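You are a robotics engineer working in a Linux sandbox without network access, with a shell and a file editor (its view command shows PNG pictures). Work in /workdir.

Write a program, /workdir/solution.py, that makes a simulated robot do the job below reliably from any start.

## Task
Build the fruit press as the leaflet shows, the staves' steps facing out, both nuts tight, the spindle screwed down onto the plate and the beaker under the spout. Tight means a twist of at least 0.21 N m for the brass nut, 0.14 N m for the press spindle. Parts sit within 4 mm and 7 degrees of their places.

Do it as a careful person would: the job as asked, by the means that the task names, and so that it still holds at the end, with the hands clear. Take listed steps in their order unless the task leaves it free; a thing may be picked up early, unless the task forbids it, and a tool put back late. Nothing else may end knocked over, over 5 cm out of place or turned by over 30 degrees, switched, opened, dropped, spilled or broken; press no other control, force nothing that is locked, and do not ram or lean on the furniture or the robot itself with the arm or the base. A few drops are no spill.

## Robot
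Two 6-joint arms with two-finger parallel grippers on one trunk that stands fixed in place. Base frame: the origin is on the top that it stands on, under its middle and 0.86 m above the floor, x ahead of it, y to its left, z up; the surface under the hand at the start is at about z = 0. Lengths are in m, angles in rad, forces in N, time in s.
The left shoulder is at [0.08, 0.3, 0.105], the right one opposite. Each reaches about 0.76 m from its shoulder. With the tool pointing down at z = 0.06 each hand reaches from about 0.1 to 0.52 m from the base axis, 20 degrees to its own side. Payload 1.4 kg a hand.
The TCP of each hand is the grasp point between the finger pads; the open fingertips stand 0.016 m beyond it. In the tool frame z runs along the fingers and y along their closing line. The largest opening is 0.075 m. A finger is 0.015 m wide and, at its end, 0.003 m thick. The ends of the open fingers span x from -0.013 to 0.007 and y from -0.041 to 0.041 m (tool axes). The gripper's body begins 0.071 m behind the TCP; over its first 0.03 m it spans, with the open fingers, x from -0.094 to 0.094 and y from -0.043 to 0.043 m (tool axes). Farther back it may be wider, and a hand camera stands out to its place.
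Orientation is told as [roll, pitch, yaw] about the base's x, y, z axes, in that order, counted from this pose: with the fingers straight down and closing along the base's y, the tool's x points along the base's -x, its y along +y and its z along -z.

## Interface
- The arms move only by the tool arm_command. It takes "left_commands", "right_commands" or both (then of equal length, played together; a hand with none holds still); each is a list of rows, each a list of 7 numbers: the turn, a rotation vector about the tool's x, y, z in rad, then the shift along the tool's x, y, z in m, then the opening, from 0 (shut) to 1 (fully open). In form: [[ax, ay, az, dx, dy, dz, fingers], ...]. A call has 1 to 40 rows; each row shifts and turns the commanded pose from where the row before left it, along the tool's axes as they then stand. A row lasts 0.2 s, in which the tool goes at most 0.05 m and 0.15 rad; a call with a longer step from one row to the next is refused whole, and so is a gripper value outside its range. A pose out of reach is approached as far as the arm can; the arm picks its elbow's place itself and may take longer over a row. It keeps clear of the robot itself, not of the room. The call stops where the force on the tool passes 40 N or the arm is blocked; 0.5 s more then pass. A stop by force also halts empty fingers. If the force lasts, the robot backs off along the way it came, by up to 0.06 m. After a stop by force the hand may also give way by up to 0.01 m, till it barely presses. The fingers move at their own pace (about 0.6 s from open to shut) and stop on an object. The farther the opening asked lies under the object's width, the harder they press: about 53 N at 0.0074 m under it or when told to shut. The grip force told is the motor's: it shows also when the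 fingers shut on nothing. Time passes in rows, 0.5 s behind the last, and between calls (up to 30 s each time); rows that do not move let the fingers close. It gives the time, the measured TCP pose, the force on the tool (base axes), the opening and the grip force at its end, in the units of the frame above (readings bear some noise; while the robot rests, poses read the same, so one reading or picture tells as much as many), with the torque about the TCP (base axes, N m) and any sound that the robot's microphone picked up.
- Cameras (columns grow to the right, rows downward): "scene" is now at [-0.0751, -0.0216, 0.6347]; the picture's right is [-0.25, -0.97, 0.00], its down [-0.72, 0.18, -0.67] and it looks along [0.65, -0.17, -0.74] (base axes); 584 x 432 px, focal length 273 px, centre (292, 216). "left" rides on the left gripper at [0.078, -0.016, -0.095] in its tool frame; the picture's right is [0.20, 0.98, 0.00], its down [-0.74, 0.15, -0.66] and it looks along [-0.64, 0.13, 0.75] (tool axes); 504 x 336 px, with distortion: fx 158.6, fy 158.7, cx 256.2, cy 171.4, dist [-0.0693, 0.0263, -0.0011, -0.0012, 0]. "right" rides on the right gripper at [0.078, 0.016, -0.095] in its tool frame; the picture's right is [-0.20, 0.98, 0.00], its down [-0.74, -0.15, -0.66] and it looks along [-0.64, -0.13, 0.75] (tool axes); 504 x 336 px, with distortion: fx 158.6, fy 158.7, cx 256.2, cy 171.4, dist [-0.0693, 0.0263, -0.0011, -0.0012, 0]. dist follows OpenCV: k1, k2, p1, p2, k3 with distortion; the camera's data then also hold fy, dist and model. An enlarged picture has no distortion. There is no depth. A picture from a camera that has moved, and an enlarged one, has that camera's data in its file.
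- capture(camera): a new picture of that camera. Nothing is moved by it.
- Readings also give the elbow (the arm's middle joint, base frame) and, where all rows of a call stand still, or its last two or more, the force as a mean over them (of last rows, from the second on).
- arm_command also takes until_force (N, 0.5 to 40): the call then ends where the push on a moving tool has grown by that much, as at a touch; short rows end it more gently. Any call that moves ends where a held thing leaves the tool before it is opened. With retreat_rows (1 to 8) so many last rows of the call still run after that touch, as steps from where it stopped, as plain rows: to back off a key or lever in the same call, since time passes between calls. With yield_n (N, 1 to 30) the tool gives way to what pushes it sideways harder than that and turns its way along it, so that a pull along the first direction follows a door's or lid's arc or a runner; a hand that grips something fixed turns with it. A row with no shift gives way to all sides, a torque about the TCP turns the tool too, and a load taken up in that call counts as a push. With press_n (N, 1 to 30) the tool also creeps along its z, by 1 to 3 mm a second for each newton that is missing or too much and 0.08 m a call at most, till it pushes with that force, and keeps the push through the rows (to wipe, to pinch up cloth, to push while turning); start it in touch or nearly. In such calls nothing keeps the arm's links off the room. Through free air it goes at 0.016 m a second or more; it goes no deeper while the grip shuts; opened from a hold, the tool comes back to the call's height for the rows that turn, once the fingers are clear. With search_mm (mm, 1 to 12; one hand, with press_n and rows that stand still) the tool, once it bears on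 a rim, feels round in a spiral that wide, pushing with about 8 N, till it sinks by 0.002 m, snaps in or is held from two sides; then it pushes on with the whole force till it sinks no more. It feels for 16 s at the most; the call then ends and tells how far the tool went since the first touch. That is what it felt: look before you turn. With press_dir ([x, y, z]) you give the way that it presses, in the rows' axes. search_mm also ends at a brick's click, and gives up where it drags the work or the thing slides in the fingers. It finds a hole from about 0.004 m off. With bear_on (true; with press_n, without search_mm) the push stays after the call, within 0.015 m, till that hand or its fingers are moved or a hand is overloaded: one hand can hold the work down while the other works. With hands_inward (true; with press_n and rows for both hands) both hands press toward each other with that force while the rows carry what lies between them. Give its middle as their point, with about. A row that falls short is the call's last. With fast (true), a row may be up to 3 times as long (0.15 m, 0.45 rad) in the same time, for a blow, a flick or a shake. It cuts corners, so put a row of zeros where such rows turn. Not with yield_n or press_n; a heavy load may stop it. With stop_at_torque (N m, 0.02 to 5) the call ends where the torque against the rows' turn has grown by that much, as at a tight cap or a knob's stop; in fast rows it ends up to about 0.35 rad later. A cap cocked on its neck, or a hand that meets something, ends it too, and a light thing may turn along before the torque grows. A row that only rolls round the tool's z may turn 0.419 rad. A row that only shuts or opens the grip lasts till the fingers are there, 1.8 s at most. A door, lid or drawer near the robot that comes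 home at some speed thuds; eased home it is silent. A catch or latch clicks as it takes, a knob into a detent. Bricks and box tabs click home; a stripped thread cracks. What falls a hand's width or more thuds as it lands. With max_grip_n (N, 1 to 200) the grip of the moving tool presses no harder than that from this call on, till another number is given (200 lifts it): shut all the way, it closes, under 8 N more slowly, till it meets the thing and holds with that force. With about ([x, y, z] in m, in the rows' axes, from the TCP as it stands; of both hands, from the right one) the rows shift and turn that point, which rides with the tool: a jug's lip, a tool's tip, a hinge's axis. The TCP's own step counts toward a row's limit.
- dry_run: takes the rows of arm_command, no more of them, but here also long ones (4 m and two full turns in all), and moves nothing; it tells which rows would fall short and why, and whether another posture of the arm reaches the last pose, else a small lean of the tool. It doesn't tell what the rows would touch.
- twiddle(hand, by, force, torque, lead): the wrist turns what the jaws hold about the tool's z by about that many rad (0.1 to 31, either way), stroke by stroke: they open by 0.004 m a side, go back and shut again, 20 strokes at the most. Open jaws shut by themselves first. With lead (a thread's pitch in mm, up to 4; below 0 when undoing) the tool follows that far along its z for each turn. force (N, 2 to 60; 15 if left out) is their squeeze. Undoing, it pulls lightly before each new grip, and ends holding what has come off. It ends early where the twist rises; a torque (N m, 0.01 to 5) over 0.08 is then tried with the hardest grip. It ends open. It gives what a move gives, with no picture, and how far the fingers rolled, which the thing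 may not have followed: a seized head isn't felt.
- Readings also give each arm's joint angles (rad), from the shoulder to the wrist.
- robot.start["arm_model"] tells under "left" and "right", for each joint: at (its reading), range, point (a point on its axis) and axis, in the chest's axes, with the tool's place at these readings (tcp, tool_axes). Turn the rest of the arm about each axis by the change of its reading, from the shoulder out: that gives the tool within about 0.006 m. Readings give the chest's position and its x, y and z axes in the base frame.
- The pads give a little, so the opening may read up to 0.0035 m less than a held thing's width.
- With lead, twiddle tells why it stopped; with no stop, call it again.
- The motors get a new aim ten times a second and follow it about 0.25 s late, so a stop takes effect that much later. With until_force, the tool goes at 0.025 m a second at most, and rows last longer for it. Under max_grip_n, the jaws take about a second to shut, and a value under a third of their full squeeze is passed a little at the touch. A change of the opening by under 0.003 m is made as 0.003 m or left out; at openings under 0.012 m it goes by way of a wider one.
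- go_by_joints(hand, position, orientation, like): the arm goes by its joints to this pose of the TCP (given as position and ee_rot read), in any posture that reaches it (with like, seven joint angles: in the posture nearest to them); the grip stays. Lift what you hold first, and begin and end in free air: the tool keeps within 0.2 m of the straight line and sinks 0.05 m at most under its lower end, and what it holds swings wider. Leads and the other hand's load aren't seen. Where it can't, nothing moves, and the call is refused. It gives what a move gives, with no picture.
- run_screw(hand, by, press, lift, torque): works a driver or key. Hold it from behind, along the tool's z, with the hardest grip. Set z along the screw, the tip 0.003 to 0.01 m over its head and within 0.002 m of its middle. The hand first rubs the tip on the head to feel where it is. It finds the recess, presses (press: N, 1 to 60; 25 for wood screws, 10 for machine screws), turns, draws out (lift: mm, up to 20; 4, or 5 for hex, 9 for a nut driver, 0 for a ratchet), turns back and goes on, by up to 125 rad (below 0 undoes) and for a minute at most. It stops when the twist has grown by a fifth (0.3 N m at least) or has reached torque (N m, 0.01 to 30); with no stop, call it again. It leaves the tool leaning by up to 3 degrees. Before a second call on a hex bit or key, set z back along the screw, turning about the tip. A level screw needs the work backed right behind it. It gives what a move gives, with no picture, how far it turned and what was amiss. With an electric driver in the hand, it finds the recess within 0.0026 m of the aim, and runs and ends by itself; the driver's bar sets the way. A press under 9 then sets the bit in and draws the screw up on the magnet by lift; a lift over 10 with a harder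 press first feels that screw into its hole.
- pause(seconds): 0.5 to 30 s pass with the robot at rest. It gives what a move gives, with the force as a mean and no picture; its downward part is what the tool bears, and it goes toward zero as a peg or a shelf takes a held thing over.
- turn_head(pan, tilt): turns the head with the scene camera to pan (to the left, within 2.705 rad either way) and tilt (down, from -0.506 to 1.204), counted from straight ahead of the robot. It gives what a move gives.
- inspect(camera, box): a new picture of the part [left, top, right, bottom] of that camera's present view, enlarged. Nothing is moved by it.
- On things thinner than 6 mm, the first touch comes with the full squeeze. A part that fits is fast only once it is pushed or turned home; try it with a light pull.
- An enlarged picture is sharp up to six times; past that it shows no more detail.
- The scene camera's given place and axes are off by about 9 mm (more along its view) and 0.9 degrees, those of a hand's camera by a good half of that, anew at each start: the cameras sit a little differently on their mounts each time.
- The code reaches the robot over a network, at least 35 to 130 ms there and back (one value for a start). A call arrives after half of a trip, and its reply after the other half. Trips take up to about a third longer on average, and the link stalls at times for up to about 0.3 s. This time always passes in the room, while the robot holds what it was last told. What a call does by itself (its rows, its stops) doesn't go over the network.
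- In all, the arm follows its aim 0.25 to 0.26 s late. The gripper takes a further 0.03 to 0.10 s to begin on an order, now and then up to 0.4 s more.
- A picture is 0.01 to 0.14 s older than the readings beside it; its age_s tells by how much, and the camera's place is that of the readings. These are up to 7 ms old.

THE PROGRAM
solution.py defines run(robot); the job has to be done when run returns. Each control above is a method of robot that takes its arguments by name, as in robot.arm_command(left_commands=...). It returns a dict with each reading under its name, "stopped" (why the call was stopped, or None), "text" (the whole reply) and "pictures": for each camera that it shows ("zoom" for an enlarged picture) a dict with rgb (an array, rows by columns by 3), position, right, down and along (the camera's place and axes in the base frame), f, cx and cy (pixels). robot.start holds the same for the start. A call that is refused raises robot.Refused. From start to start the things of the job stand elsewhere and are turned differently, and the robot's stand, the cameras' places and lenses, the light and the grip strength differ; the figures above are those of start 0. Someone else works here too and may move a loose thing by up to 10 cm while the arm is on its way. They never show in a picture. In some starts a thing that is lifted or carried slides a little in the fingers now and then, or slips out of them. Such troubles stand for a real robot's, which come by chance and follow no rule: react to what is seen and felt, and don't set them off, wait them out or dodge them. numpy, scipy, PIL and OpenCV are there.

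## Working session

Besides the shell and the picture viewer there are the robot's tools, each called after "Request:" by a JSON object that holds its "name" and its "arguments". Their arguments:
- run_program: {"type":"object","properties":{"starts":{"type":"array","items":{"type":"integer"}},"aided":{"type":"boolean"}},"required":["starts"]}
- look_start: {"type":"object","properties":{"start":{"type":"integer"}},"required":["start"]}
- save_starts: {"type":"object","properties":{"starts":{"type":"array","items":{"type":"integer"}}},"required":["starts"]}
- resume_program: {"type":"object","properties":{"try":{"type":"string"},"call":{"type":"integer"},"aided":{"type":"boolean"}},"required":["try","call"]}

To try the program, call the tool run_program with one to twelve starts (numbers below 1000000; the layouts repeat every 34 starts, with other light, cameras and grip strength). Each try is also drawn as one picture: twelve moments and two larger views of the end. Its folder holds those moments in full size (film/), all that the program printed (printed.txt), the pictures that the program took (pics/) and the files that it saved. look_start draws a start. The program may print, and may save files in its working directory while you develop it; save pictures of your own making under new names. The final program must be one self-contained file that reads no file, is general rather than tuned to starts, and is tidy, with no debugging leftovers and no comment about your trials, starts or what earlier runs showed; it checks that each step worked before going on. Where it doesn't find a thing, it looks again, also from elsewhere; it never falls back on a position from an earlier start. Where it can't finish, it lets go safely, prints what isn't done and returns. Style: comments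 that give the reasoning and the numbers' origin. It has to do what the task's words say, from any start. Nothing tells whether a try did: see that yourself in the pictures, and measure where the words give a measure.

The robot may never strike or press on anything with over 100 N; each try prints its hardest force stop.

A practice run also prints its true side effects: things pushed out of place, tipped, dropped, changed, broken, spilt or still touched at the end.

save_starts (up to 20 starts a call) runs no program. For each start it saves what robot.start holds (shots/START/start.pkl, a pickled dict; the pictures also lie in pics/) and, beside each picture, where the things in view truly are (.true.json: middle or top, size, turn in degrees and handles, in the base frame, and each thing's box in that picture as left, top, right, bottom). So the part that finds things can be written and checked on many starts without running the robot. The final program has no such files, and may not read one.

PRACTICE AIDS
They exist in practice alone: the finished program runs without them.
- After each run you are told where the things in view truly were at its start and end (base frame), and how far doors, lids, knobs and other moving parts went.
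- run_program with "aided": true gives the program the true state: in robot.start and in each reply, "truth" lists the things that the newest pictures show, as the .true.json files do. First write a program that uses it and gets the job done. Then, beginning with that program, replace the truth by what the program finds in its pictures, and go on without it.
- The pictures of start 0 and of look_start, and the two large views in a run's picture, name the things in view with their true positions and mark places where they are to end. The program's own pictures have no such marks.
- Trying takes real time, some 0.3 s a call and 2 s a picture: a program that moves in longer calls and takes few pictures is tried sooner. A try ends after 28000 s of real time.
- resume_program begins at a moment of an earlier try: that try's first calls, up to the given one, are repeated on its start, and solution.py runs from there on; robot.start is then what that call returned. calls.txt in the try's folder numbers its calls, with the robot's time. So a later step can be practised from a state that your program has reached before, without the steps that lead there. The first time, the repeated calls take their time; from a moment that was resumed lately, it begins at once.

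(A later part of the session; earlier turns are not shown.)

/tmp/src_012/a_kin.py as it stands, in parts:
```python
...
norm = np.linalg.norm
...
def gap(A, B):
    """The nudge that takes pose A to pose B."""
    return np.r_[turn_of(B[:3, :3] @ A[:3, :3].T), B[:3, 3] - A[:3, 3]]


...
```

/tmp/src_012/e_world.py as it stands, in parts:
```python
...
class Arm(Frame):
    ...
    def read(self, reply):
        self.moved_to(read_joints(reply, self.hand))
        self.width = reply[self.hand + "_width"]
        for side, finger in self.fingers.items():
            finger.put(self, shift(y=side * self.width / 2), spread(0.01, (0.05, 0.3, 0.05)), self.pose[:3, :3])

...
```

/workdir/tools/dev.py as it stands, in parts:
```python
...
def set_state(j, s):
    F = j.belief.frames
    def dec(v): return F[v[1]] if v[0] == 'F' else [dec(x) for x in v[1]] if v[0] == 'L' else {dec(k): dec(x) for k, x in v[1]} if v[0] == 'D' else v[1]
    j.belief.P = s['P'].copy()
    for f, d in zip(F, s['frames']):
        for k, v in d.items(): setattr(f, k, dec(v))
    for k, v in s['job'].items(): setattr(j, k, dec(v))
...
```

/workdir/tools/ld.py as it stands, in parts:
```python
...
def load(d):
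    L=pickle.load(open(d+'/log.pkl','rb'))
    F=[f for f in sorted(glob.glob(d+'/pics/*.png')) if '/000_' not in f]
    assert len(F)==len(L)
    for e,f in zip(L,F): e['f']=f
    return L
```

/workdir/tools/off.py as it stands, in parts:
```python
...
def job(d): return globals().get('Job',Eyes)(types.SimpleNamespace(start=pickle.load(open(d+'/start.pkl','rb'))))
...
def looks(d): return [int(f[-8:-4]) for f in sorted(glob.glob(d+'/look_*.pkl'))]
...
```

View /workdir/v/a.png

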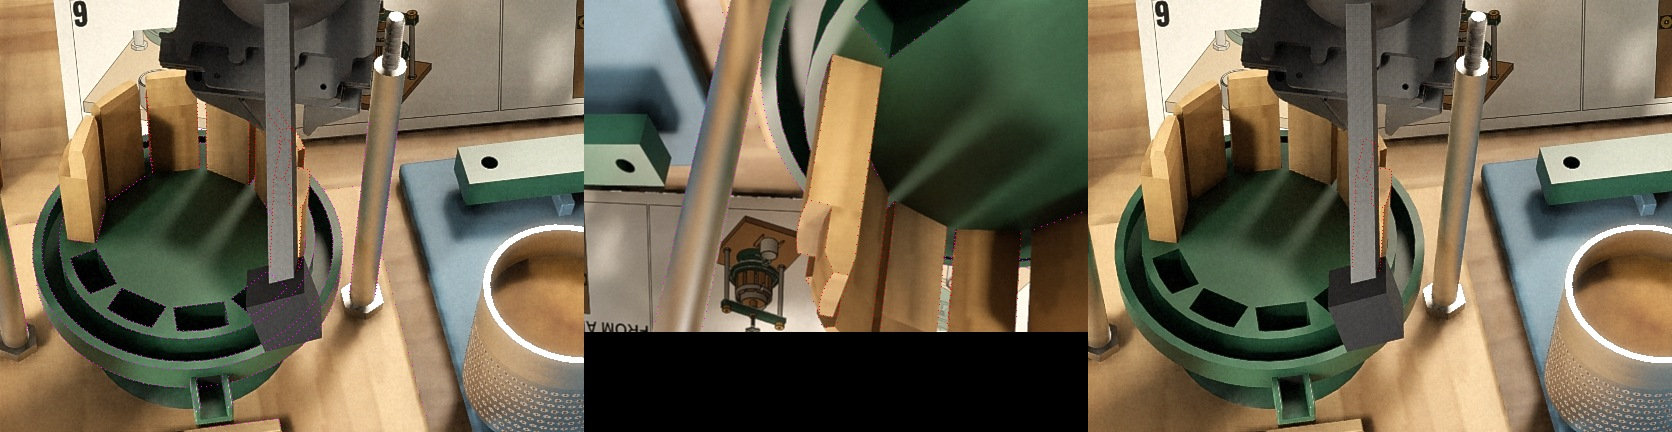

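```bash
cd /workdir && for k in 0 1 2 3 7 11 12 14 15; do echo "== $k"; grep -E "MISSING" runs/014_start$k/log.txt | sed 's/ [0-9]*\/[0-9]*\/[0-9]* look//; s/ |.*//; s/MISSING //' | grep -v " s nut" | head -12 | tr '\n' ';'; echo; done; tools/lg 014 3 880 950 150 "look|SEARCH|PLAN|JOINT|SEAT" | grep -v nut | tail -14; echo; tools/lg 014 11 560 623 150 "look|SEARCH|PLAN|JOINT|SEAT" | grep -v nut| tail -14
```

```text
== 0
303 r nut 0.29/75;960 s plate 0.10/56;
== 1
1073 slr nut 0.66/191;1081 slr nut 0.65/153;1089 slr nut 0.64/134;1244 r spindle 0.28/110;1258 sr spindle 0.16/134;1260 sr spindle 0.17/134;1263 s spindle 0.19/55;1328 s stand 0.07/354;1329 s spindle 0.19/127;
== 2
113 s spindle 0.37/50;1022 s spindle 0.37/58;
== 3
235 s stave 0.40/67;2412 slr sieve 0.33/368;2415 slr sieve 0.33/354;
== 7
71 r plate 0.30/124;1556 l sieve 0.48/32;1564 slr sieve 0.62/475;1647 s sieve 0.27/128;1648 s spindle 0.28/69;1741 s sieve 0.50/35;1751 s sieve 0.48/44;1769 sl sieve 0.41/49;1771 sl sieve 0.34/51;
== 11
170 s stave 0.33/70;187 l stave 0.20/56;365 s stave 0.36/109;735 l stave 0.41/118;1727 s stave 0.39/71;
== 12
1007 s spindle 0.26/113;1564 s beaker 0.33/125;
== 14
954 r nut 0.41/87;955 r nut 0.41/91;1430 sr spindle 0.33/172;1432 sr spindle 0.31/170;
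== 15
128 r nut 0.29/72;137 s beam 0.33/284;506 s stave 0.39/66;641 s stave 0.81/32;685 l stave 0.13/88;686 l stave 0.12/100;690 s stave 0.35/63;
905 look r stave 0.77/94 | 0.88 0.95 0.72 0.41 [-0.1 -0. 0. 0.1 -0.1 0.1]
910 look sr stave 0.80/145 | 0.72 0.49 0.72 0.89 0.87 [ 0.1 -0. 1. -0.2 0.2 -0.2]
910 PLAN stave 8 right score 0.98 home w 8 tilt 35 [ 3.3 -0.4 72.2]
914 look slr stand 0.72/1695 stave 0.78/243 | 0.67 0.65 0.68 0.76 0.68 [-0. -0.1 -0.1 0.3 -0.3 0. ] [-0. -0.2 -0.7 0.4 0. 0.2]
914 JOINT 1 stave [-0.1 -0. -0.6 2.3 -0.6 33.4] pinch [ 3.2 -0.5 72. ]
919 look slr stand 0.72/1670 stave 0.76/238 | 0.70 0.68 0.74 0.77 0.73 [-0. -0. 0.1 -0.3 0.2 -0.1] [-0. -0. -0. 0. -0. -0.]
919 JOINT 0.2 stave [-0.1 0.3 -0.6 0.3 -0.4 23.2] pinch [ 3.2 -0.5 72.1]
925 look slr stand 0.71/1613 stave 0.78/211 | 0.74 0.59 0.78 0.77 0.70 [-0. 0. -0. 0.2 0. -0. ] [-0.1 0. -0.1 0.1 -0.1 -0.1]
925 JOINT 0.6 stave [-0.2 0.6 -0.5 0.2 0.2 -0.2] pinch [ 3.2 -0.7 72.2]
929 look sr stand 0.74/1091 stave 0.77/178 | 0.71 0.70 0.80 0.80 0.70 0.65 [ 0. 0. 0. -0.3 0.4 0.2] [ 0.5 -0.4 0.2 -0.3 0.3 0.3]
930 SEAT stave [-0.2 -0. -0.3 0.2 0.2 -0.1]
945 SEARCH stave 12 0.60 [220.3 73.9 13.8] lean 89
948 SEARCH stave 2 0.48 [220.5 73.1 14.3] lean 89
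950 look l stave 0.64/39 | [ 0.4 3.1 0.9 14.7 3.9 -13.9]

577 look l stave 0.70/93 | 0.83 0.80 0.76 0.83 [-0.1 0.1 0. -0.2 -0.1 -0.1]
582 look sl stave 0.71/170 | 0.80 0.69 0.83 0.89 [ 0.6 -0.6 -0.5 1.1 0.4 0.1]
582 PLAN stave 8 left score 0.97 home w 8 tilt 35 [ 3.1 -0.2 71.5]
586 look slr stand 0.78/1271 stave 0.66/255 | 0.63 0.64 0.57 0.62 [ 0. -0. 0. -0.1 0.1 0.1] [ 0.5 0.1 0.6 0.1 1.3 -0.7]
586 JOINT 1 stave [ 0.3 -0.6 0.6 -1. 0.9 30.7] pinch [ 3. -0.3 71.5]
591 look slr stand 0.78/1309 stave 0.67/250 | 0.63 0.67 0.60 0.54 [-0. 0. -0. -0.1 -0.1 -0. ] [-0. -0. 0. 0. -0.2 0. ]
591 JOINT 0.2 stave [ 0.1 -0.4 0.7 0.4 -0.5 22.4] pinch [ 3. -0.3 71.5]
598 look sl stand 0.79/1233 stave 0.79/113 | 0.63 0.73 0.68 0.63 [-0.1 -0. -0. 0.1 -0.8 0.1] [-0. 0.1 -0.2 -0. -0.2 -0. ]
598 JOINT 0.6 stave [-0. 0.3 -0.4 0.4 -0.2 -0. ] pinch [ 3. -0.2 71.5]
602 look sl stand 0.78/1082 stave 0.70/153 | 0.83 0.80 0.61 0.57 0.62 [ 0. 0.1 -0. -0.7 -0.2 0.2] [ 0.3 -0. -0.2 -0.6 -0.5 -0. ]
603 SEAT stave [-0.2 0. -0.5 0.2 -0.5 -0.3]
618 SEARCH stave 12 0.63 [202.2 57.5 16.5] lean 92
621 SEARCH stave 2 0.53 [209.9 59. 15. ] lean 91
623 look l stave 0.70/69 | [-0.6 -0.8 0.8 -1.7 -3.7 0.7]
```

```bash
cd /workdir && cat > tools/os_.py <<'E'
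# os_.py RUN cols scale start:call ...   (saved overlays)
import sys,cv2,numpy as np
r,c,s=sys.argv[1],int(sys.argv[2]),float(sys.argv[3]);I=[]
for a in sys.argv[4:]:
    k,n=a.split(':');i=cv2.imread(f'/workdir/runs/{r}_start{k}/o_{int(n):04d}.jpg');i=cv2.resize(i,None,fx=s,fy=s,interpolation=cv2.INTER_AREA);cv2.putText(i,a,(2,14),0,.5,(0,255,255),2);I.append(i)
h=max(i.shape[0] for i in I);w=max(i.shape[1] for i in I);M=np.zeros((h*((len(I)+c-1)//c),w*c,3),'u1')
for k,i in enumerate(I):M[k//c*h:k//c*h+i.shape[0],k%c*w:k%c*w+i.shape[1]]=i
cv2.imwrite('/workdir/v/a.png',M)
E
python tools/os_.py 014 3 0.8 3:235 11:170 11:365 15:137 12:1564 0:187; tools/lg 014 3 228 262 120 "look|SEARCH|PLAN|SEAT" | grep -v nut; tools/lg 014 11 165 215 120 "look|SEARCH|PLAN|SEAT"| grep -v nut
```

```text
232 SEAT stave [-0.4 -0.1 0. 0.4 0.5 0.3]
235 look s MISSING stave 0.40/67 | [-0. 0. -0. -0. 0. -0.]
248 SEARCH stave 12 0.72 [249.1 68.6 31.4] lean 102
251 SEARCH stave 2 0.48 [220.3 75.1 13.2] lean 90
253 look l stave 0.62/100 | [-0.3 -0.2 0.3 -1.4 0.9 1.8]
253 PLAN stave 0 left score 0.32 home w 9 tilt 40 [ 3. 0. 73.]
256 look sl stave 0.62/202 | 0.65 0.74 0.75 [ 0.1 -0.1 -0. 0.8 1.1 -0.1]
260 look l stave 0.54/113 | 0.77 0.85 0.66 [-0. -0.2 -0. 1. -0. 0.3]
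168 look sl stand 0.83/1302 stave 0.69/147 | 0.78 [ 0. -0. 0. 0.1 -0.6 -0. ] [ 0.2 0.5 0.1 0.2 -0.5 -0.1]
170 look s MISSING stave 0.33/70 | [-0. 0. 0. -0. 0. 0.]
183 SEARCH stave 12 0.75 [297.5 31.9 23.8] lean 101
185 SEARCH stave 1 0.66 [357.7 31.8 23.9] lean 90
187 look l MISSING stave 0.20/56 | [-0. 0. 0. 0. 0. 0.]
190 SEARCH stave 2 0.61 [542.3 319.4 15. ] lean 93
193 SEARCH stave 2 0.52 [524.8 224.4 11. ] lean 89
195 look l stave 0.62/80 | [ 2.2 1.8 -0.1 -8.3 0.7 6.1]
195 SEAT stave [-0.2 -0.2 -0.3 0.2 0.1 0.2]
197 PLAN stave 5 left score 0.35 spot [341.4 -49.2 12. ] w 9 tilt 35 [ 3. 0. 73.]
200 look sl stave 0.61/175 | 0.66 0.66 0.45 [-0.1 -0.1 0.2 -0.3 0.5 0.1]
203 look l stave 0.65/91 | 0.86 0.78 0.47 0.63 [-0.1 -0. 0.1 -0. -0.3 0.5]
209 look sl stave 0.59/168 | 0.69 0.74 0.61 0.67 0.52 [-0.1 -0.5 -0.5 0.5 0.3 -0.4]
209 PLAN stave 5 left score 0.42 spot [343.7 -33.7 12. ] w 8 tilt 35 [ 3.2 -0.2 72.9]
213 look sl stave 0.68/160 | 0.79 0.69 0.86 0.81 0.91 [ 0.1 0. 0.3 -0. 0.2 -0.2]
```

View /workdir/v/a.png

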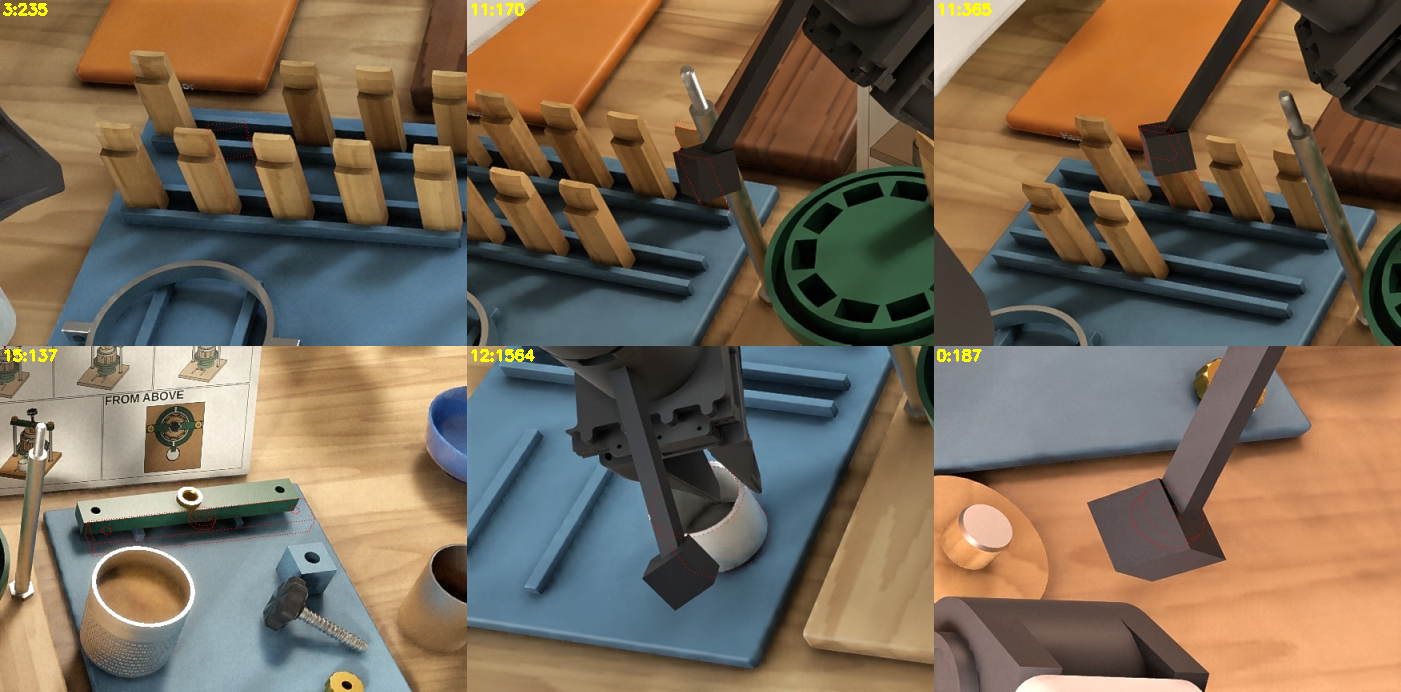

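```bash
cd /workdir && cat > /tmp/t.py <<'E'
exec(open('/workdir/tools/off.py').read())
for k,sel,top in ((3,range(10),236),(15,[13],140)):
    d='/workdir/runs/014_start%d'%k; j=job(d); last=None
    for n in looks(d):
        if n>top: break
        set_state(j,pickle.load(open(d+'/look_%04d.pkl'%n,'rb')))
        now=[j.parts[i].pose for i in sel]
        if last:
            for i,a,b in zip(sel,last,now):
                if norm(gap(a,b)[3:])>0.008 and not isinstance(j.parts[i].parent,Arm): print(k,n,i,gap(a,b)*U, b[:3,3]*1e3)
        last=now
E
python /tmp/t.py | tail -22; tools/lg 014 3 100 200 130 "look|SEARCH|PLAN|SEAT|thud" | grep -v nut | head -20
```

```text
3 141 6 [ -0.2   0.3   0.5   0.8  -0.8 -26. ] [354.2 191.7  11.7]
3 144 1 [  0.6  -0.2  16.2   2.3 -21.9   0.5] [406.  237.4  12.5]
116 PLAN stave 6 left score 0.36 spot [338.9 123.6 12. ] w 9 tilt 15 [ 3. 0. 73.]
120 look sl stave 0.70/196 | 0.58 0.89 0.66 0.58 0.63 0.66 0.71 [-0.1 -0.1 -0.4 0.7 -1.3 -0.4]
123 look l stave 0.65/89 | 0.79 0.72 0.67 0.80 0.51 0.35 [-0.1 -0. -0.1 0.3 -0.8 0.3]
128 look sl stave 0.77/179 | 0.77 0.76 0.62 0.58 0.58 0.66 0.67 [ 0.1 -0.5 -0.3 0.5 1.2 0.6]
128 PLAN stave 6 left score 0.77 spot [353.7 192.1 12. ] w 8 tilt 15 [ 3.2 -0.9 71.5]
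131 look sl stave 0.71/177 | 0.83 0.81 0.70 0.66 0.70 0.82 [-0.3 0.1 0.3 -0.1 -0.3 -0.1]
141 look sl stave 0.56/208 | 0.74 0.86 0.61 0.67 0.67 0.81 [-0.6 1.6 -0.8 0.2 0.5 -1.4]
143 look s stave 0.57/22 | [ 0.6 -0.2 16.2 2.3 -21.9 0.5]
167 PLAN stave 6 left score 0.45 home w 24 tilt 40 [ 2. 0. 72.]
171 look sl stave 0.74/195 | 0.65 0.74 0.79 0.35 [ 0.9 -1.4 0.6 -0.7 -0.4 2.7]
174 look l stave 0.83/56 | 0.97 0.91 0.43 0.70 0.87 0.94 [ 0. 0. 0. -0. 0.2 0.4]
180 look sl stave 0.78/109 | 0.68 0.73 0.78 0.73 0.82 0.29 [ 0. -0.5 0.1 0.8 -0.1 0.5]
180 PLAN stave 6 left score 0.93 home w 23 tilt 39 [ 2. 0. 70.7]
184 look slr stand 0.77/1933 stave 0.86/182 | [ 0. 0.3 -0. -1.2 0.1 -1.5] [-0. 0.4 -0.2 -0.4 0.7 -2.1]
189 look slr stand 0.77/2007 stave 0.84/179 | [-0. 0. 0. 0.1 0. -0.1] [ 0.1 -0. -0.1 0.1 0.6 -0.6]
```

```bash
cd /workdir && grep -h "thud" runs/01[124]_start*/log.txt -H | sed 's/runs.//; s/.log.txt//; s/ lead .* F / F /; s/ M \[[^]]*\]//; s/  */ /g' | cut -c1-150; tools/lg 014 1 1228 1263 150 | grep -v SEARCH; python tools/os_.py 014 2 0.7 1:1241 1:1244 1:1246 1:1258 2>/dev/null || ls runs/014_start1/o_12[345]*
```

```text
014_start11:1688 1851/3897/244 l travel<park 12 at [-146.2 86.6 272. ] F [1.1, -1.2, 1.7] w 7.2 58.6 heard: thud stops so far: 9, the hardest at 45 N
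014_start11:1691 1856/3904/245 l travel<pick 20 at [ -37.2 -291.3 119.9] F [0.2, 0.0, 0.9] w 18.2 0.0 heard: thud stops so far: 9, the hardest at 45 N
014_start15:668 668/1152/99 l travel<set_down 12 at [-75.4 114.7 53.2] F [0.7, 0.9, 1.0] w 22.7 0.1 heard: thud
014_start2:1587 1584/2571/161 r travel<pick 7 at [ 19.5 -127.3 178. ] F [-0.2, 1.1, 0.2] w 18.3 0.0 heard: thud stops so far: 2, the hardest at 43 N
1228 l slide 1 at [ 1.3 94.4 221.8] F [0.7 -3.5 2.6] w 26.9 47.6 
1229 l slide 1 at [ 1.3 94.5 221.8] F [0.5 -1.8 2.3] w 26.9 47.5 
1230 l slide 1 at [ 1.3 94.5 221.6] F [-1.8 -4.1 1.7] w 26.9 47.8 
1231 l slide 1 at [ 1.2 94.5 221.6] F [-0.7 -3.0 1.5] w 26.9 46.8 
1232 l slide 1 at [ 1.4 94.4 221.8] F [-0.7 -2.0 1.8] w 26.9 48.1 
1232 TIGHTEN nut 0.4:0.36 0.9:0.18 2.0:0.20 3.5:0.11 5.0:0.09 6.8:0.03 8.8:-0.01 10.6:-0.03 12.4:-0.09 14.0:0.11 15.3:0.20 16.7:0.29 17.4:0.21 19.1:0.
1233 l screw_down<screw_on 1 at [ 1. 95. 221.2] F [0.2 -0.9 1.2] w 46.9 0.0 
1234 l slide 2 at [ 0.5 95.4 242. ] F [-0.9 1.3 -1.1] w 46.9 0.0 
1236 look sl stand 0.71/246 nut 0.58/146 | 0.49 0.37 0.66 0.67 0.41 0.73 [ 0.1 -0. 0.2 0.9 0.9 -0.2] [ 0.1 0.2 0.2 0.5 0.6 -0.1]
1237 PLAN spindle 15 right score 0.50 home w 50 tilt 60 [ 0. -0. 83.]
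1238 l travel<park 10 at [-142.6 115.4 249. ] F [0.6 -1.9 0.9] w 46.9 0.1 
1239 r travel<pick 23 at [ -43.1 -246.7 62.3] F [1.3 0.3 1.7] w 64.9 0.1 
1240 look r spindle 0.50/104 | 0.82 [ 0.3 -0. -0.2 -2.7 2. 2. ]
1241 r slide 1 at [ -48.1 -246.8 58.9] F [1.3 1.4 -0.1] w 64.9 0.1 
1242 r slide 1 at [ -51.4 -249.2 50.2] F [1.0 0.6 1.4] w 64.9 0.0 
1243 r slide 1 at [ -50.8 -248.5 43.1] F [-0.9 0.6 0.5] w 64.9 0.1 
1244 look r MISSING spindle 0.28/110 | [0. 0. 0. 0. 0. 0.]
1245 look r spindle 0.48/97 | 0.79 0.96 [-0.3 -0.6 1.8 -0.9 -3.4 -1.8]
1246 r slide 1 at [ -50.1 -252.5 33.9] F [-1.8 1.4 1.3] w 64.9 0.0 
1247 r slide 1 at [ -50.7 -252.5 33.5] F [-1.0 1.5 2.9] w 64.9 0.1 
1248 r shut<pick 1 {'max_grip_n': 200} at [ -50.4 -251.3 34.1] F [-0.6 0.0 0.9] w 46.6 57.9 
1249 r slide 3 at [ 26.2 -258.1 26.6] F [-0.4 -0.6 -2.6] w 46.6 57.9 
1250 look r spindle 0.49/105 | 0.75 0.85 [-0.5 -2.1 -1.8 0.4 -1.4 1.7]
1250 PLAN spindle 15 right score 0.96 home w 47 tilt 62 [-1.6 1. 82.7]
1251 TROUBLE the right arm was stopped: stopped in row 6 (right hand): the held thing left the tool; the commanded pose is now the measured one
1251 r travel<install 22 at [ -30.3 -153.3 101.5] F [-0.9 -1.4 -2.0] w 0.0 44.4 the right arm was stopped: stopped in row 6 (right hand): the held thi
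1252 r recover<install 1 at [ -93.3 -146.4 154.9] F [-0.6 -0.2 1.3] w 15.0 0.0 
1253 r slide 3 at [ -93.8 -146.7 192.3] F [-0.7 -1.4 -2.8] w 15.0 0.0 
1255 look s | [-0. -0. 0. 0. 0. -0.]
1255 PLAN spindle 15 right score 0.81 home w 50 tilt 70 [ 0. 0. 83.]
1256 r travel<pick 8 at [ -95.2 -145.5 179.6] F [-1.1 0.6 0.8] w 64.9 0.1 
1258 look sr MISSING spindle 0.16/134 | [-0. 0. 0. 0. -0. 0.]
1260 look sr MISSING spindle 0.17/134 | [-0. -0. -0. 0. 0. 0.]
1260 TROUBLE the spindle is not where it should be
1261 r slide 1 at [ -95. -146.4 182.7] F [-0.5 0.2 0.0] w 64.9 0.0 
1263 look s MISSING spindle 0.19/55 | [-0. -0. 0. 0. 0. 0.]
runs/014_start1/o_1236.jpg
runs/014_start1/o_1240.jpg
runs/014_start1/o_1244.jpg
runs/014_start1/o_1245.jpg
runs/014_start1/o_1250.jpg
runs/014_start1/o_1255.jpg
runs/014_start1/o_1258.jpg
```

```bash
cd /workdir && tools/lg 014 1 1263 1330 170 | grep -v "SINK\|sink"; python -c "
import numpy as np
np.set_printoptions(precision=3,suppress=True,linewidth=200)
for k,c in ((1,[1320,1321,1322,1323,1324]),(0,[958]),(2,[1509]),(3,[1227]),(14,[787])):
  A=np.loadtxt('runs/014_start%d/sends.txt'%k)
  for r in A[np.isin(A[:,0],c)]: print(k,int(r[0]),r[3:9],r[9:15])"; grep -n "JOINT_LOW" src/a_kin.py | head -3
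```

```text
1263 look s MISSING spindle 0.19/55 | [-0. -0. 0. 0. 0. 0.]
1264 r slide 1 at [ -94.8 -145.9 192.8] F [-1.5 -1.4 -2.6] w 64.9 0.0 
1265 r travel<park 19 at [ -45.8 -383.8 251.2] F [-0.3 0.9 0.7] w 64.9 0.0 
1277 SEARCH spindle 12 0.63 [331.7 -44.2 13.5] lean 77
1278 r travel<attend 16 at [ 11.5 -267.7 143.1] F [-1.2 0.2 -0.4] w 64.9 0.0 
1280 SEARCH spindle 2 0.49 [330.1 -44.8 18. ] lean 78
1281 r travel<attend 21 at [ -68.2 -176.4 129.9] F [-1.1 -0.4 0.8] w 64.9 0.0 
1282 look r spindle 0.56/129 | [ 0.4 0.5 0.2 0.4 0.4 -0.8]
1282 PLAN spindle 15 right score 0.60 home w 50 tilt 70 [ 0. 0. 83.]
1283 r travel<pick 24 at [ -59. -127.1 63. ] F [-0.1 0.4 0.2] w 64.9 0.1 
1284 look r spindle 0.53/117 | 0.87 0.59 [ 0.5 -0.5 -0.9 -1.2 -0. -2.3]
1285 r slide 1 at [ -58.7 -128.2 47.5] F [0.0 0.2 -0.3] w 64.9 0.2 
1286 r slide 1 at [ -58.9 -127.2 40. ] F [0.1 0.3 0.5] w 64.9 0.0 
1287 look r spindle 0.53/122 | 0.79 0.93 0.57 [ 0.2 0.3 -0.1 -0.2 -0.1 -0.1]
1288 r slide 1 at [ -59. -126.9 33.2] F [0.2 0.3 1.0] w 64.9 0.0 
1289 r shut<pick 1 {'max_grip_n': 200} at [ -59. -126.9 32.4] F [0.6 1.3 3.0] w 46.9 57.8 
1290 r slide 3 at [ 12.1 -167.5 28.3] F [-0.6 0.4 -2.0] w 46.9 57.9 
1291 look r spindle 0.42/109 | 0.81 0.89 0.57 [-1.4 -0.9 0.5 0.5 0.7 1.3]
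1291 PLAN spindle 15 right score 0.73 home w 47 tilt 71 [-0.2 0.3 82.1]
1292 r travel<install 32 at [ -2.3 -2. 232.7] F [-0.9 -0.7 -3.0] w 46.9 58.1 
1295 look slr stand 0.75/45 spindle 0.60/281 | 0.61 0.67 0.55 0.74 [-0. 0. -0.1 0. 0.4 -0.6] [ 1.8 -0.4 0.2 -0.4 -0.6 -1.1]
1295 JOINT 1 spindle [ 0.4 -1.7 119.9 -2.6 -3.6 44.3] pinch [ 2.5 -1.7 83.1]
1296 r slide 1 at [ 1.5 1.7 226.1] F [-2.4 -1.6 -3.1] w 46.9 58.2 
1297 r slide 1 at [ 1.5 1.5 226. ] F [-1.1 -0.5 -1.0] w 46.9 57.4 
1300 look slr stand 0.78/61 spindle 0.61/280 | 0.61 0.65 0.52 0.77 [ 0. -0. 0.1 -0.6 0.7 0.2] [ 0.2 -0.1 0. 0.1 0.2 -0.1]
1300 JOINT 0.2 spindle [ 0.2 -1.2 120.2 1.7 1.1 37.6] pinch [ 2.6 -1.7 83.2]
1301 r slide 1 at [ 0. 1.8 218.4] F [1.1 0.9 0.8] w 46.9 57.8 
1302 r slide 1 at [ 0.6 2.3 218.3] F [0.1 -0.2 -0.3] w 46.9 58.0 
1303 r slide 1 at [ 0.8 2.3 218.3] F [0.9 1.1 0.1] w 46.9 57.4 
1304 r slide 1 at [ 0.5 0.2 215.8] F [0.4 0.5 -0.8] w 46.9 58.4 
1305 r slide 1 at [ 0.1 0.1 215.7] F [0.3 0.1 -0.9] w 46.9 57.6 
1306 r slide 1 at [ -0.8 -1.1 214.5] F [-0.9 -0.8 -2.6] w 46.9 58.0 
1307 r slide 1 at [ -0.6 -0.6 221.8] F [-1.4 -1.2 -2.9] w 46.9 58.4 
1308 r slide 1 at [ -0.5 -0.5 221. ] F [-0.9 -0.7 -2.5] w 46.9 57.6 
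1309 r push<start_thread 3 at [ -0.6 -1. 212.3] F [0.0 0.1 0.5] w 46.9 58.4 
1312 look slr stand 0.78/131 spindle 0.60/262 | 0.58 0.65 0.50 0.74 [-0.1 -0.2 -0.1 1.7 -0.2 -0.3] [ 0.1 -0. 0.3 0.1 0.4 0. ]
1312 JOINT 0.4 spindle [ 0.4 0.5 120.3 -1.1 -1.1 24.7] pinch [ 2.3 -1.6 83.2]
1313 r push<start_thread 3 at [ -0.4 -0.1 206.1] F [1.6 2.0 1.7] w 46.9 58.3 
1316 look slr stand 0.77/151 spindle 0.60/254 | 0.59 0.66 0.50 0.76 [-0. -0.1 0.1 0.1 0.1 -0.3] [ 0.5 -0.1 0. 0.2 0.8 -0. ]
1316 JOINT 0.4 spindle [ 0.4 -0.1 120.3 -0.3 0.2 18.3] pinch [ 2.3 -1.7 83.2]
1317 r start_thread<install 23 {'stop_at_torque': 0.3} at [ 2.5 1. 204.2] F [2.7 -1.3 -1.6] w 46.9 58.6 
1320 look slr stand 0.63/134 spindle 0.51/198 | 0.60 0.69 0.47 0.77 [-0. -0. -0.2 1. -0.5 -1. ] [-0.2 1.2 -0.1 -2. -0.4 0.1]
1320 JOINT 0.4 spindle [ 0.1 0.1 40.3 -0.2 0.2 17.4] pinch [ 2.6 -1.7 83.1]
1321 TROUBLE the right arm was stopped: out of reach
1321 r push<start_thread 6 at [ -0.4 0. 205.1] F [-1.2 -2.4 -3.2] w 46.9 57.5 the right arm was stopped: out of reach 
1322 l slide 1 at [-142.4 115.2 258.9] F [0.1 -1.3 -1.7] w 46.9 0.0 
1323 r slide 1 at [ -1.1 -0.3 205.3] F [-0.4 -1.8 -5.1] w 46.9 57.7 
1323 PLAN spindle 15 right score 0.88 spot [271.1 -83.5 16.2] w 47 tilt 70 [ 2.6 -1.7 83.1]
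1324 TROUBLE the right arm was stopped: stopped in row 19 (right hand): the held thing left the tool; the commanded pose is now the measured one
1324 r travel<set_down 24 at [ 1.6 -187.3 136.8] F [0.1 -0.2 0.7] w 0.0 44.5 the right arm was stopped: stopped in row 19 (right hand): the held thing left the tool; the 
1325 r recover<install 1 at [ 54.3 -246.6 161.3] F [-0.6 -0.2 -0.2] w 15.0 0.0 
1326 r slide 4 at [ 55.6 -246.9 209.1] F [-1.2 -1.4 -2.9] w 15.0 0.1 
1328 look s MISSING stand 0.07/354 | [-0. -0. 0. -0. 0. 0.]
1329 look s MISSING spindle 0.19/127 | [ 0. -0. -0. -0. -0. 0.]
1330 r travel<park 12 at [ -47.8 -381.5 251.8] F [-1.0 0.0 1.7] w 15.0 0.0 
1 1321 [1.249 0.654 0.559 1.225 2.711 0.948] [1.247 0.731 0.405 1.335 2.714 0.979]
1 1322 [-0.047 -0.908  2.009  1.078  1.269  0.024] [-0.049 -0.884  1.967  1.092  1.267  0.024]
1 1323 [1.247 0.735 0.396 1.341 2.714 0.981] [1.246 0.762 0.338 1.379 2.71  0.988]
1 1324 [0.331 0.073 1.633 1.194 1.529 1.297] [0.33  0.044 1.63  1.173 1.506 1.316]
0 958 [ 0.899  0.789  0.291  1.197  1.08  -0.579] [ 0.906  0.781  0.319  1.18   1.082 -0.572]
2 1509 [0.57  0.094 1.556 1.5   1.473 0.705] [0.553 0.131 1.531 1.529 1.449 0.689]
3 1227 [ 0.402  0.768  1.328  1.197  2.103 -1.199] [ 0.403  0.766  1.326  1.207  2.107 -1.196]
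14 787 [ 0.668 -0.156  1.563  0.747  1.294 -0.417] [-0.181 -0.784  2.544  1.198  0.985 -1.311]
107:JOINT_LOW = np.array([-2.583, -1.536, 0.035, -1.536, 0.035, -2.059])
152:    return np.nan_to_num(np.minimum(q - JOINT_LOW, JOINT_HIGH - q).min(-1), nan=-1.0)
```

```bash
cd /workdir && tools/lg 014 2 740 1222 130 "PLAN|JOINT|SEAT|TROUBLE" | cut -c1-100 | awk 'NR<14||NR%4==0'; tools/lg 014 2 795 812 150 | grep -v look
```

```text
744 JOINT 0.6 stave [-0.8 0.9 -0. 2.8 -2.3 16.5] pinch [ 2.8 -2.6 72.8]
748 JOINT 0.2 stave [ 0.3 -0.1 -0.1 -0.9 1.2 23.8] pinch [ 2.8 -2.8 72.9]
757 JOINT 0.6 stave [ 0.4 -0.1 0.9 0.3 2.3 0.6] pinch [ 2.7 -2.8 72.9]
763 PLAN stave 9 right score 0.89 home w 9 tilt 40 [ 3. 0. 73.]
775 PLAN stave 9 right score 0.97 home w 8 tilt 40 [ 3.5 -0.1 73.3]
779 JOINT 1 stave [-0.1 0.6 2. 1.3 0.9 31.5] pinch [ 3.2 -0.6 73. ]
783 JOINT 0.2 stave [ 0.4 -0.2 0.7 -0.7 0.9 19.2] pinch [ 3. -0.5 73. ]
790 JOINT 0.6 stave [-0.6 0.8 -0.5 1.4 -2.3 16.2] pinch [ 2.9 -0.8 72.9]
794 JOINT 0.2 stave [ 0.8 0.1 -0.5 -1.8 -0.4 22.9] pinch [ 2.8 -0.9 72.8]
805 JOINT 0.6 stave [-1.2 1.1 0. 1.7 -2. 16.4] pinch [ 2.8 -1.1 72.7]
809 JOINT 0.2 stave [ 0.3 -0.6 0.1 -1.5 1.1 22.7] pinch [ 2.8 -1.2 72.7]
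821 JOINT 0.6 stave [-0.5 1.5 0.2 0.1 -2.9 16.4] pinch [ 2.8 -1.2 72.7]
825 JOINT 0.2 stave [ 0.5 -0.3 0.3 -1.4 0.9 22.1] pinch [ 2.9 -1. 72.8]
852 JOINT 0.6 stave [-1.2 1.6 -0. 1.4 -1.8 16.3] pinch [ 2.9 -0.9 72.8]
880 JOINT 0.6 stave [-0.6 1.2 -0. 1.6 -2.3 16.3] pinch [ 2.9 -0.9 72.8]
913 JOINT 0.6 stave [-0.4 0.9 0.3 0.9 -2.2 16.5] pinch [ 2.8 -1.3 72.6]
940 PLAN stave 9 right score 0.92 home w 8 tilt 30 [ 3.2 0.6 72.4]
958 JOINT 0.2 stave [ 0.8 -0.2 0.1 -5.4 1.1 23.8] pinch [ 3.1 -0.8 71.8]
991 JOINT 0.2 stave [ 0.6 -0.1 0.3 -0.9 0.4 23.6] pinch [ 3. -0.5 72. ]
1044 PLAN stave 9 right score 0.37 home w 9 tilt 50 [ 3. 0. 73.]
1071 JOINT 0.6 stave [-0.3 0.8 0.4 1.2 -2.4 16. ] pinch [ 2.9 -1.4 73.9]
1101 JOINT 0.6 stave [-0.5 1. 0.7 1.5 -2.4 15.6] pinch [ 2.9 -0.7 74. ]
1131 JOINT 0.6 stave [-0.6 1. -0.1 1.4 -2.1 15.8] pinch [ 2.9 -1. 74. ]
1156 JOINT 0.6 stave [-0.2 -0.4 -0.1 0.6 2.6 0.6] pinch [ 2.9 -1.2 73.9]
1190 TROUBLE the stave does not come up
1212 JOINT 0.2 stave [ 0. -0.5 0.1 -0.5 0.7 22.1] pinch [ 3.2 -0.5 73.4]
795 r slide 1 at [-14.6 -48.3 98.3] F [0.1 0.5 1.5] w 7.8 50.5 
796 r slide 1 at [-14.9 -48.5 95.4] F [1.5 2.0 1.9] w 7.8 50.9 
797 r slide 1 at [-15.2 -48.5 94.2] F [0.9 0.8 1.7] w 7.8 51.0 
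798 r slide 1 at [-15.6 -47.7 92.7] F [0.4 2.4 1.0] w 7.8 51.2 
799 r slide 1 at [-15.6 -48.2 93.8] F [0.4 1.3 1.0] w 7.8 50.2 
800 r sink 5 at [-15. -48. 91.1] F [0.4 -0.1 3.3] w 7.8 50.7 
801 r sink 1 at [-15. -48. 91.1] F [-0.9 -0.4 1.9] w 7.8 51.2 
801 SINK [-8.5 2. 0. ] behind 5.8
802 r sink 16 at [-13.4 -47.6 90.8] F [-2.6 -0.3 4.8] w 7.8 51.0 
803 r sink 1 at [-13.6 -47.5 91.1] F [-0.4 -2.5 -0.8] w 7.8 50.4 
803 SINK [-8. 4. 6.] behind 7.6
805 JOINT 0.6 stave [-1.2 1.1 0. 1.7 -2. 16.4] pinch [ 2.8 -1.1 72.7]
806 r slide 1 at [-19.3 -51.4 97.5] F [-0.3 -1.2 -2.2] w 7.8 51.2 
807 r slide 1 at [-16.4 -50.2 98.2] F [-0.3 -0.1 -0.5] w 7.8 51.1 
809 JOINT 0.2 stave [ 0.3 -0.6 0.1 -1.5 1.1 22.7] pinch [ 2.8 -1.2 72.7]
810 r slide 1 at [-14.1 -47.2 98.6] F [0.4 0.2 1.2] w 7.8 51.2 
811 r slide 1 at [-15.8 -49. 93.4] F [0.8 1.5 0.4] w 7.8 50.7 
812 r slide 1 at [-15.7 -49.1 93.6] F [0.6 2.0 0.5] w 7.8 50.6 
```

```bash
cd /workdir && tools/lg 014 2 560 810 120 "look slr|SEAT|JOINT 0.6" | sed 's/|.*\[\(.*\)\] \[.*/\1/' | tail -32 | head -24; python tools/os_.py 014 1 1 2:809
```

```text
561 look slr stand 0.72/1262 stave 0.79/148 -0.1 -0.1 -0.1 0.7 -1. 0.4
580 look slr stand 0.76/1265 stave 0.69/124  0.1 0.1 0.1 -0.4 0.6 -0.3
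580 JOINT 0.6 stave [ 0.6 0.2 0.4 -0.2 -0. 0.5] pinch [ 2.9 0.9 74.5]
585 SEAT stave [-0.3 0.1 0.5 0. -0.8 -0.1]
668 JOINT 0.6 stave [-0.2 -0.2 -0.1 0.5 1.5 0.6] pinch [ 3. -0.5 72.9]
701 JOINT 0.6 stave [-0.1 1.3 0.2 1. -2.5 16.3] pinch [ 2.7 -2.8 72.8]
716 JOINT 0.6 stave [-1. 1.3 -0.2 0.7 -2.8 16.4] pinch [ 2.7 -2.7 72.8]
729 JOINT 0.6 stave [-0.8 1.2 -0.2 -0.3 -3.6 16.4] pinch [ 2.8 -2.6 72.9]
744 JOINT 0.6 stave [-0.8 0.9 -0. 2.8 -2.3 16.5] pinch [ 2.8 -2.6 72.8]
757 JOINT 0.6 stave [ 0.4 -0.1 0.9 0.3 2.3 0.6] pinch [ 2.7 -2.8 72.9]
790 JOINT 0.6 stave [-0.6 0.8 -0.5 1.4 -2.3 16.2] pinch [ 2.9 -0.8 72.9]
805 JOINT 0.6 stave [-1.2 1.1 0. 1.7 -2. 16.4] pinch [ 2.8 -1.1 72.7]
```

View /workdir/v/a.png

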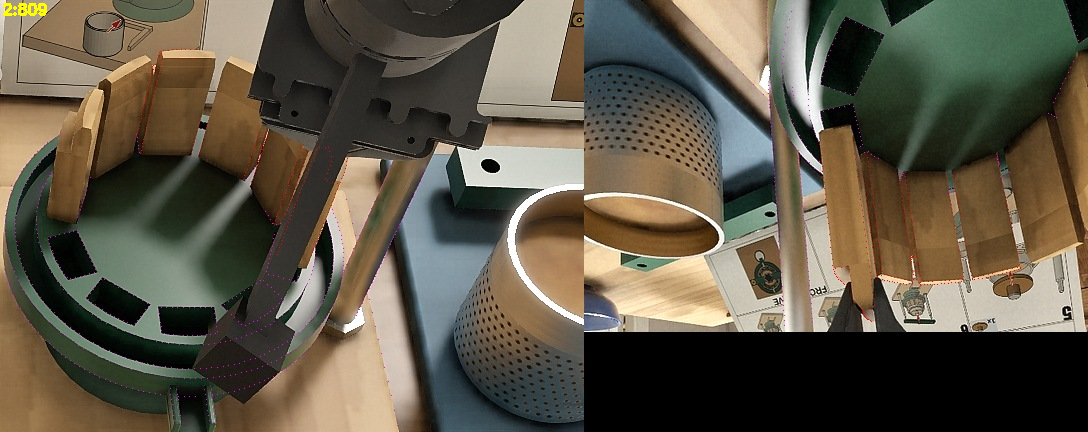

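```bash
cd /workdir && cat src/k_screws.py; tools/lg 014 1 996 1004 150 | grep -v look; tools/lg 014 14 830 834 150 | grep -v look;  tools/lg 014 14 1493 1497 150 | grep -v look
```

```text
# ---------------------------------------------------------------- screwing

# A thread's pitch, the height over its seat at which a part first meets it, and the twist to give it.
# The twist read from the motors is off by up to 0.1 N m, so it is taken 0.2 N m beyond the task's.
Thread = collections.namedtuple("Thread", "pitch length twist")
THREADS = {"nut": Thread(NUT_PITCH * MM, (STUD_TOP - POST_TOP - BEAM_HEIGHT) * MM, 0.21 + 0.2),
           "spindle": Thread(SPINDLE_PITCH * MM, (POST_TOP + BUSH_HEIGHT - PLATE_TOP) * MM, 0.14 + 0.2)}
FIRST_STROKE = 80 * DEG
# So light a grip slips when the part comes home in mid stroke, before the stand is dragged round.
RUNNING_GRIP = 10


class Screws(Hands):
    @staticmethod
    def arc(arm, tool, start, end, pace=0.135):
        """Aims that take the tool from one angle of a stroke toward another, as far as the joints allow."""
        share = np.cumsum([0.3, 0.65] + [1] * int(abs(end - start) / pace) + [0.6, 0.2])
        postures = arm.posture_for(np.array([tool(start + (end - start) * s) for s in share / share[-1]]))
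        postures = postures[np.minimum.accumulate(joint_room(arm.readings_at(postures))) > 0.02]
        return arm.aims_along(postures) if len(postures) else []

    def start_thread(self, arm, goal):
        """Set the held part on its thread and turn it until it holds against a pull of some 4 N."""
        thing, tip = arm.held, np.eye(4)
        mouth = shift(z=THREADS[thing.name].length) @ goal

        def tool(height, angle=0.0):
            return self.stand.pose @ shift(z=height) @ mouth @ rot_z(-angle) @ inv(thing.value)

        def progress():
            arm.strain(2)
            self.watch_joint(arm, tip, 0.4)
            T = inv(self.stand.pose @ mouth) @ thing.pose
            return T[2, 3], -yaw_of(T)

        def push(by):
            self.send(arm, between(arm.aim, shift(z=-by) @ arm.aim, 3 * MM))

        self.watch_joint(arm, tip, 1)
        for attempt in range(5):
            self.line_up(arm, tool, tip, 0.5 * MM, attempt)
            for _ in range(2):
                push(7 * MM)
                rest, _ = progress()
            with contextlib.suppress(Stopped):
                self.send(arm, self.arc(arm, lambda a: tool(rest - 7 * MM, a), 0, FIRST_STROKE, 0.07), stop_at_torque=0.3)
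            self.unsettle(self.stand, 0.2)
            before, _ = progress()
            push((arm.aim - forward(arm.hand, arm.readings))[2, 3] - 14 * MM)
            after, angle = progress()
            if after < min(before + 3 * MM, 0):
                push(14 * MM)
                return
            self.send(arm, self.arc(arm, lambda a: tool(0.012, a), angle, 0))
        raise Trouble("the %s does not catch its thread" % thing.name)

    def longest_stroke(self, thing, axis):
        """The arm and the grip that turn the part farthest in one go, all the way down, and how far.
        Steep grips are preferred, since the hand's camera sees over the beam from them."""
        way, step = self.stand.pose @ np.array([shift(z=(thing.value - axis)[2, 3] + 0.012) @ axis, axis]), 5 * DEG
        table = [g._replace(liking=1) for g in GRIPS[thing.name]
                 if abs(g.tool[1, 2]) < 0.01 and g.tool[0, 2] > 0.3 and g.tool[2, 2] < -0.1]
        steepness, best = np.array([1 - g.tool[2, 2] for g in table]), (0,)
        for arm in self.arms.values():
            ease = self.ease(arm, thing, way @ rot_z(np.arange(72 // len(thing.alike)) * step)[:, None], table, SPARE)
            runs = [np.zeros(len(table))]
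            for row in np.tile(ease.swapaxes(0, 1).reshape(72, -1), (2, 1)):
                runs.append((runs[-1] + 1) * (row > 0.3))
            spans = (np.array(runs[1:]) - 1) * step
            k, g = np.unravel_index((spans * steepness).argmax(), spans.shape)
            if spans[k, g] * steepness[g] > best[0]:
                best = spans[k, g] * steepness[g], arm, table[g]._replace(tool=rot_z(k * step) @ table[g].tool), spans[k, g]
        if not best[0]:
            raise Trouble("no hand can turn the %s" % thing.name)
        return best[1:]

    def tighten(self, arm, thing, span):
        """Turn on in small steps, by span at most; True once the twist is reached."""
        wanted, reached = THREADS[thing.name].twist, 0
        while span > 0 and reached < 2:
            lever = (arm.pose - thing.pose)[:3, 3]
            twist = (self.reply[arm.hand + "_wrist_torque"] + np.cross(lever, self.reply[arm.hand + "_force"]))[2]
            reached = (reached + 1) * (twist > wanted)
            step = np.interp(twist, (0.1, wanted), (0.03, 0.008)) * (not reached)
            self.slide(arm, thing.pose @ rot_z(-step) @ inv(thing.pose) @ arm.pose, PINCH)
            span -= max(step, 0.008)
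        return reached == 2

    def screw_down(self, thing, seat):
        """Turn a started part stroke by stroke until it is home and tight."""
        pitch, snug = THREADS[thing.name].pitch, False
        arm, grip, span = self.longest_stroke(thing, seat)
        wide, lead = grip.width + SPARE + 4 * MM, pitch / (2 * np.pi)

        def height():
            return (thing.value - seat)[2, 3]

        def tool(angle):
            return self.stand.pose @ seat @ shift(z=max(height() - lead * angle, 0)) @ rot_z(-angle) @ grip.tool

        def look():
            self.unsettle(self.stand, 0.15)
            thing.loosen(spread((0.2, 0.2, 20), (0.1, 0.1, pitch / MM / 3)))
            self.watch([self.stand, thing], cloud(thing.corners().mean(0) - 0.04 * UP, 0.07), ["scene", arm.hand])

        self.park(self.other(arm))
        self.rise(arm)
        arm.opening = wide
        self.travel(arm, arm.posture_for(shift(z=0.012) @ tool(0)))
        strokes = int(1.2 * (max(height(), 0) + 2 * MM) / (lead * span)) + 2
        for stroke in range(strokes + 4):
            if stroke % 3 == 0 or snug:
                look()
            self.settle(arm, tool(0), PINCH, 2 * MM)
            tight = False
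            if snug or stroke >= strokes:
                self.shut(arm, thing, grip.width)
                tight, snug = self.tighten(arm, thing, min(span, 1.2)), False
            else:
                self.shut(arm, thing, grip.width, RUNNING_GRIP)
                try:
                    self.send(arm, self.arc(arm, tool, 0, span), stop_at_torque=0.15)
                except Stopped as stop:
                    snug = "torque" in str(stop)
            angle = wrapped(yaw_of(grip.tool @ inv(arm.pose) @ self.stand.pose @ seat) - 1) + 1
            thing.value = shift(z=-np.clip(height() + MM, 0, lead * angle)) @ thing.value @ rot_z(-angle)
            self.send(arm, [wide] + ([] if tight else self.arc(arm, lambda a: shift(z=lead * a) @ tool(a), angle, 0)))
            if tight:
                arm.strain(3)
                self.rise(arm)
                look()
                return
        raise Trouble("the %s does not come tight" % thing.name)


996 l slide 1 at [-122.8 -310.6 35. ] F [0.4 -1.8 0.1] w 43.2 0.1 
998 l slide 1 at [-123.3 -309. 24.5] F [-0.3 1.1 0.5] w 43.2 0.1 
999 l shut<pick 1 {'max_grip_n': 200} at [-123.6 -309.3 24.1] F [-0.2 0.2 0.2] w 26.9 58.1 
1000 l slide 3 at [-127.6 -303.3 16.3] F [-0.1 -0.5 -1.7] w 26.9 58.3 
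1001 l pick<<lambda> 1 at [-124.3 -309.3 13. ] F [-0.5 -0.6 0.8] w 26.9 58.0 
1002 l let_go<pick 1 at [-124.4 -309. 23.2] F [-0.9 -0.9 0.6] w 42.8 0.1 
1003 l slide 3 at [-122.1 -299.3 49.5] F [0.5 -2.3 -0.4] w 42.8 0.0 
1003 TROUBLE the nut does not come up
1004 PLAN nut 16 left score 0.73 home w 28 tilt 50 [ 0. 0. 12.]
830 r shut<pick 1 {'max_grip_n': 200} at [ 70.8 -271.6 49.5] F [-0.4 0.1 1.2] w 22.6 57.8 stops so far: 1
831 r slide 3 at [ 57.1 -270.3 26.9] F [-1.5 0.7 -2.7] w 22.6 58.1 stops so far: 1
832 r pick<<lambda> 1 at [ 69. -271.3 21.3] F [-0.5 -0.4 1.4] w 22.6 57.9 stops so far: 1
833 r let_go<pick 1 at [ 71.8 -269.9 50.1] F [0.8 0.5 1.1] w 38.6 0.0 stops so far: 1
834 r slide 2 at [ 66.4 -269. 56.8] F [0.6 0.0 -0.9] w 38.6 0.0 stops so far: 1
834 TROUBLE the beam does not come up
1493 r shut<pick 1 {'max_grip_n': 200} at [ -1.8 -2.5 288.3] F [1.9 1.8 0.8] w 45.6 57.6 stops so far: 1
1494 r slide 3 at [ -2.7 -8.2 206.6] F [-2.1 1.6 -9.7] w 45.6 58.7 stops so far: 1
1495 r pick<<lambda> 1 at [ -1.4 -4. 206. ] F [3.3 1.2 2.8] w 45.6 58.2 stops so far: 1
1496 r let_go<pick 1 at [ -0.7 -2.5 287.5] F [2.6 0.8 1.9] w 61.6 0.1 stops so far: 1
1497 r slide 3 at [ -3.6 -2.7 321.7] F [1.1 0.7 0.7] w 61.6 0.1 stops so far: 1
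1497 TROUBLE the spindle does not come up
```

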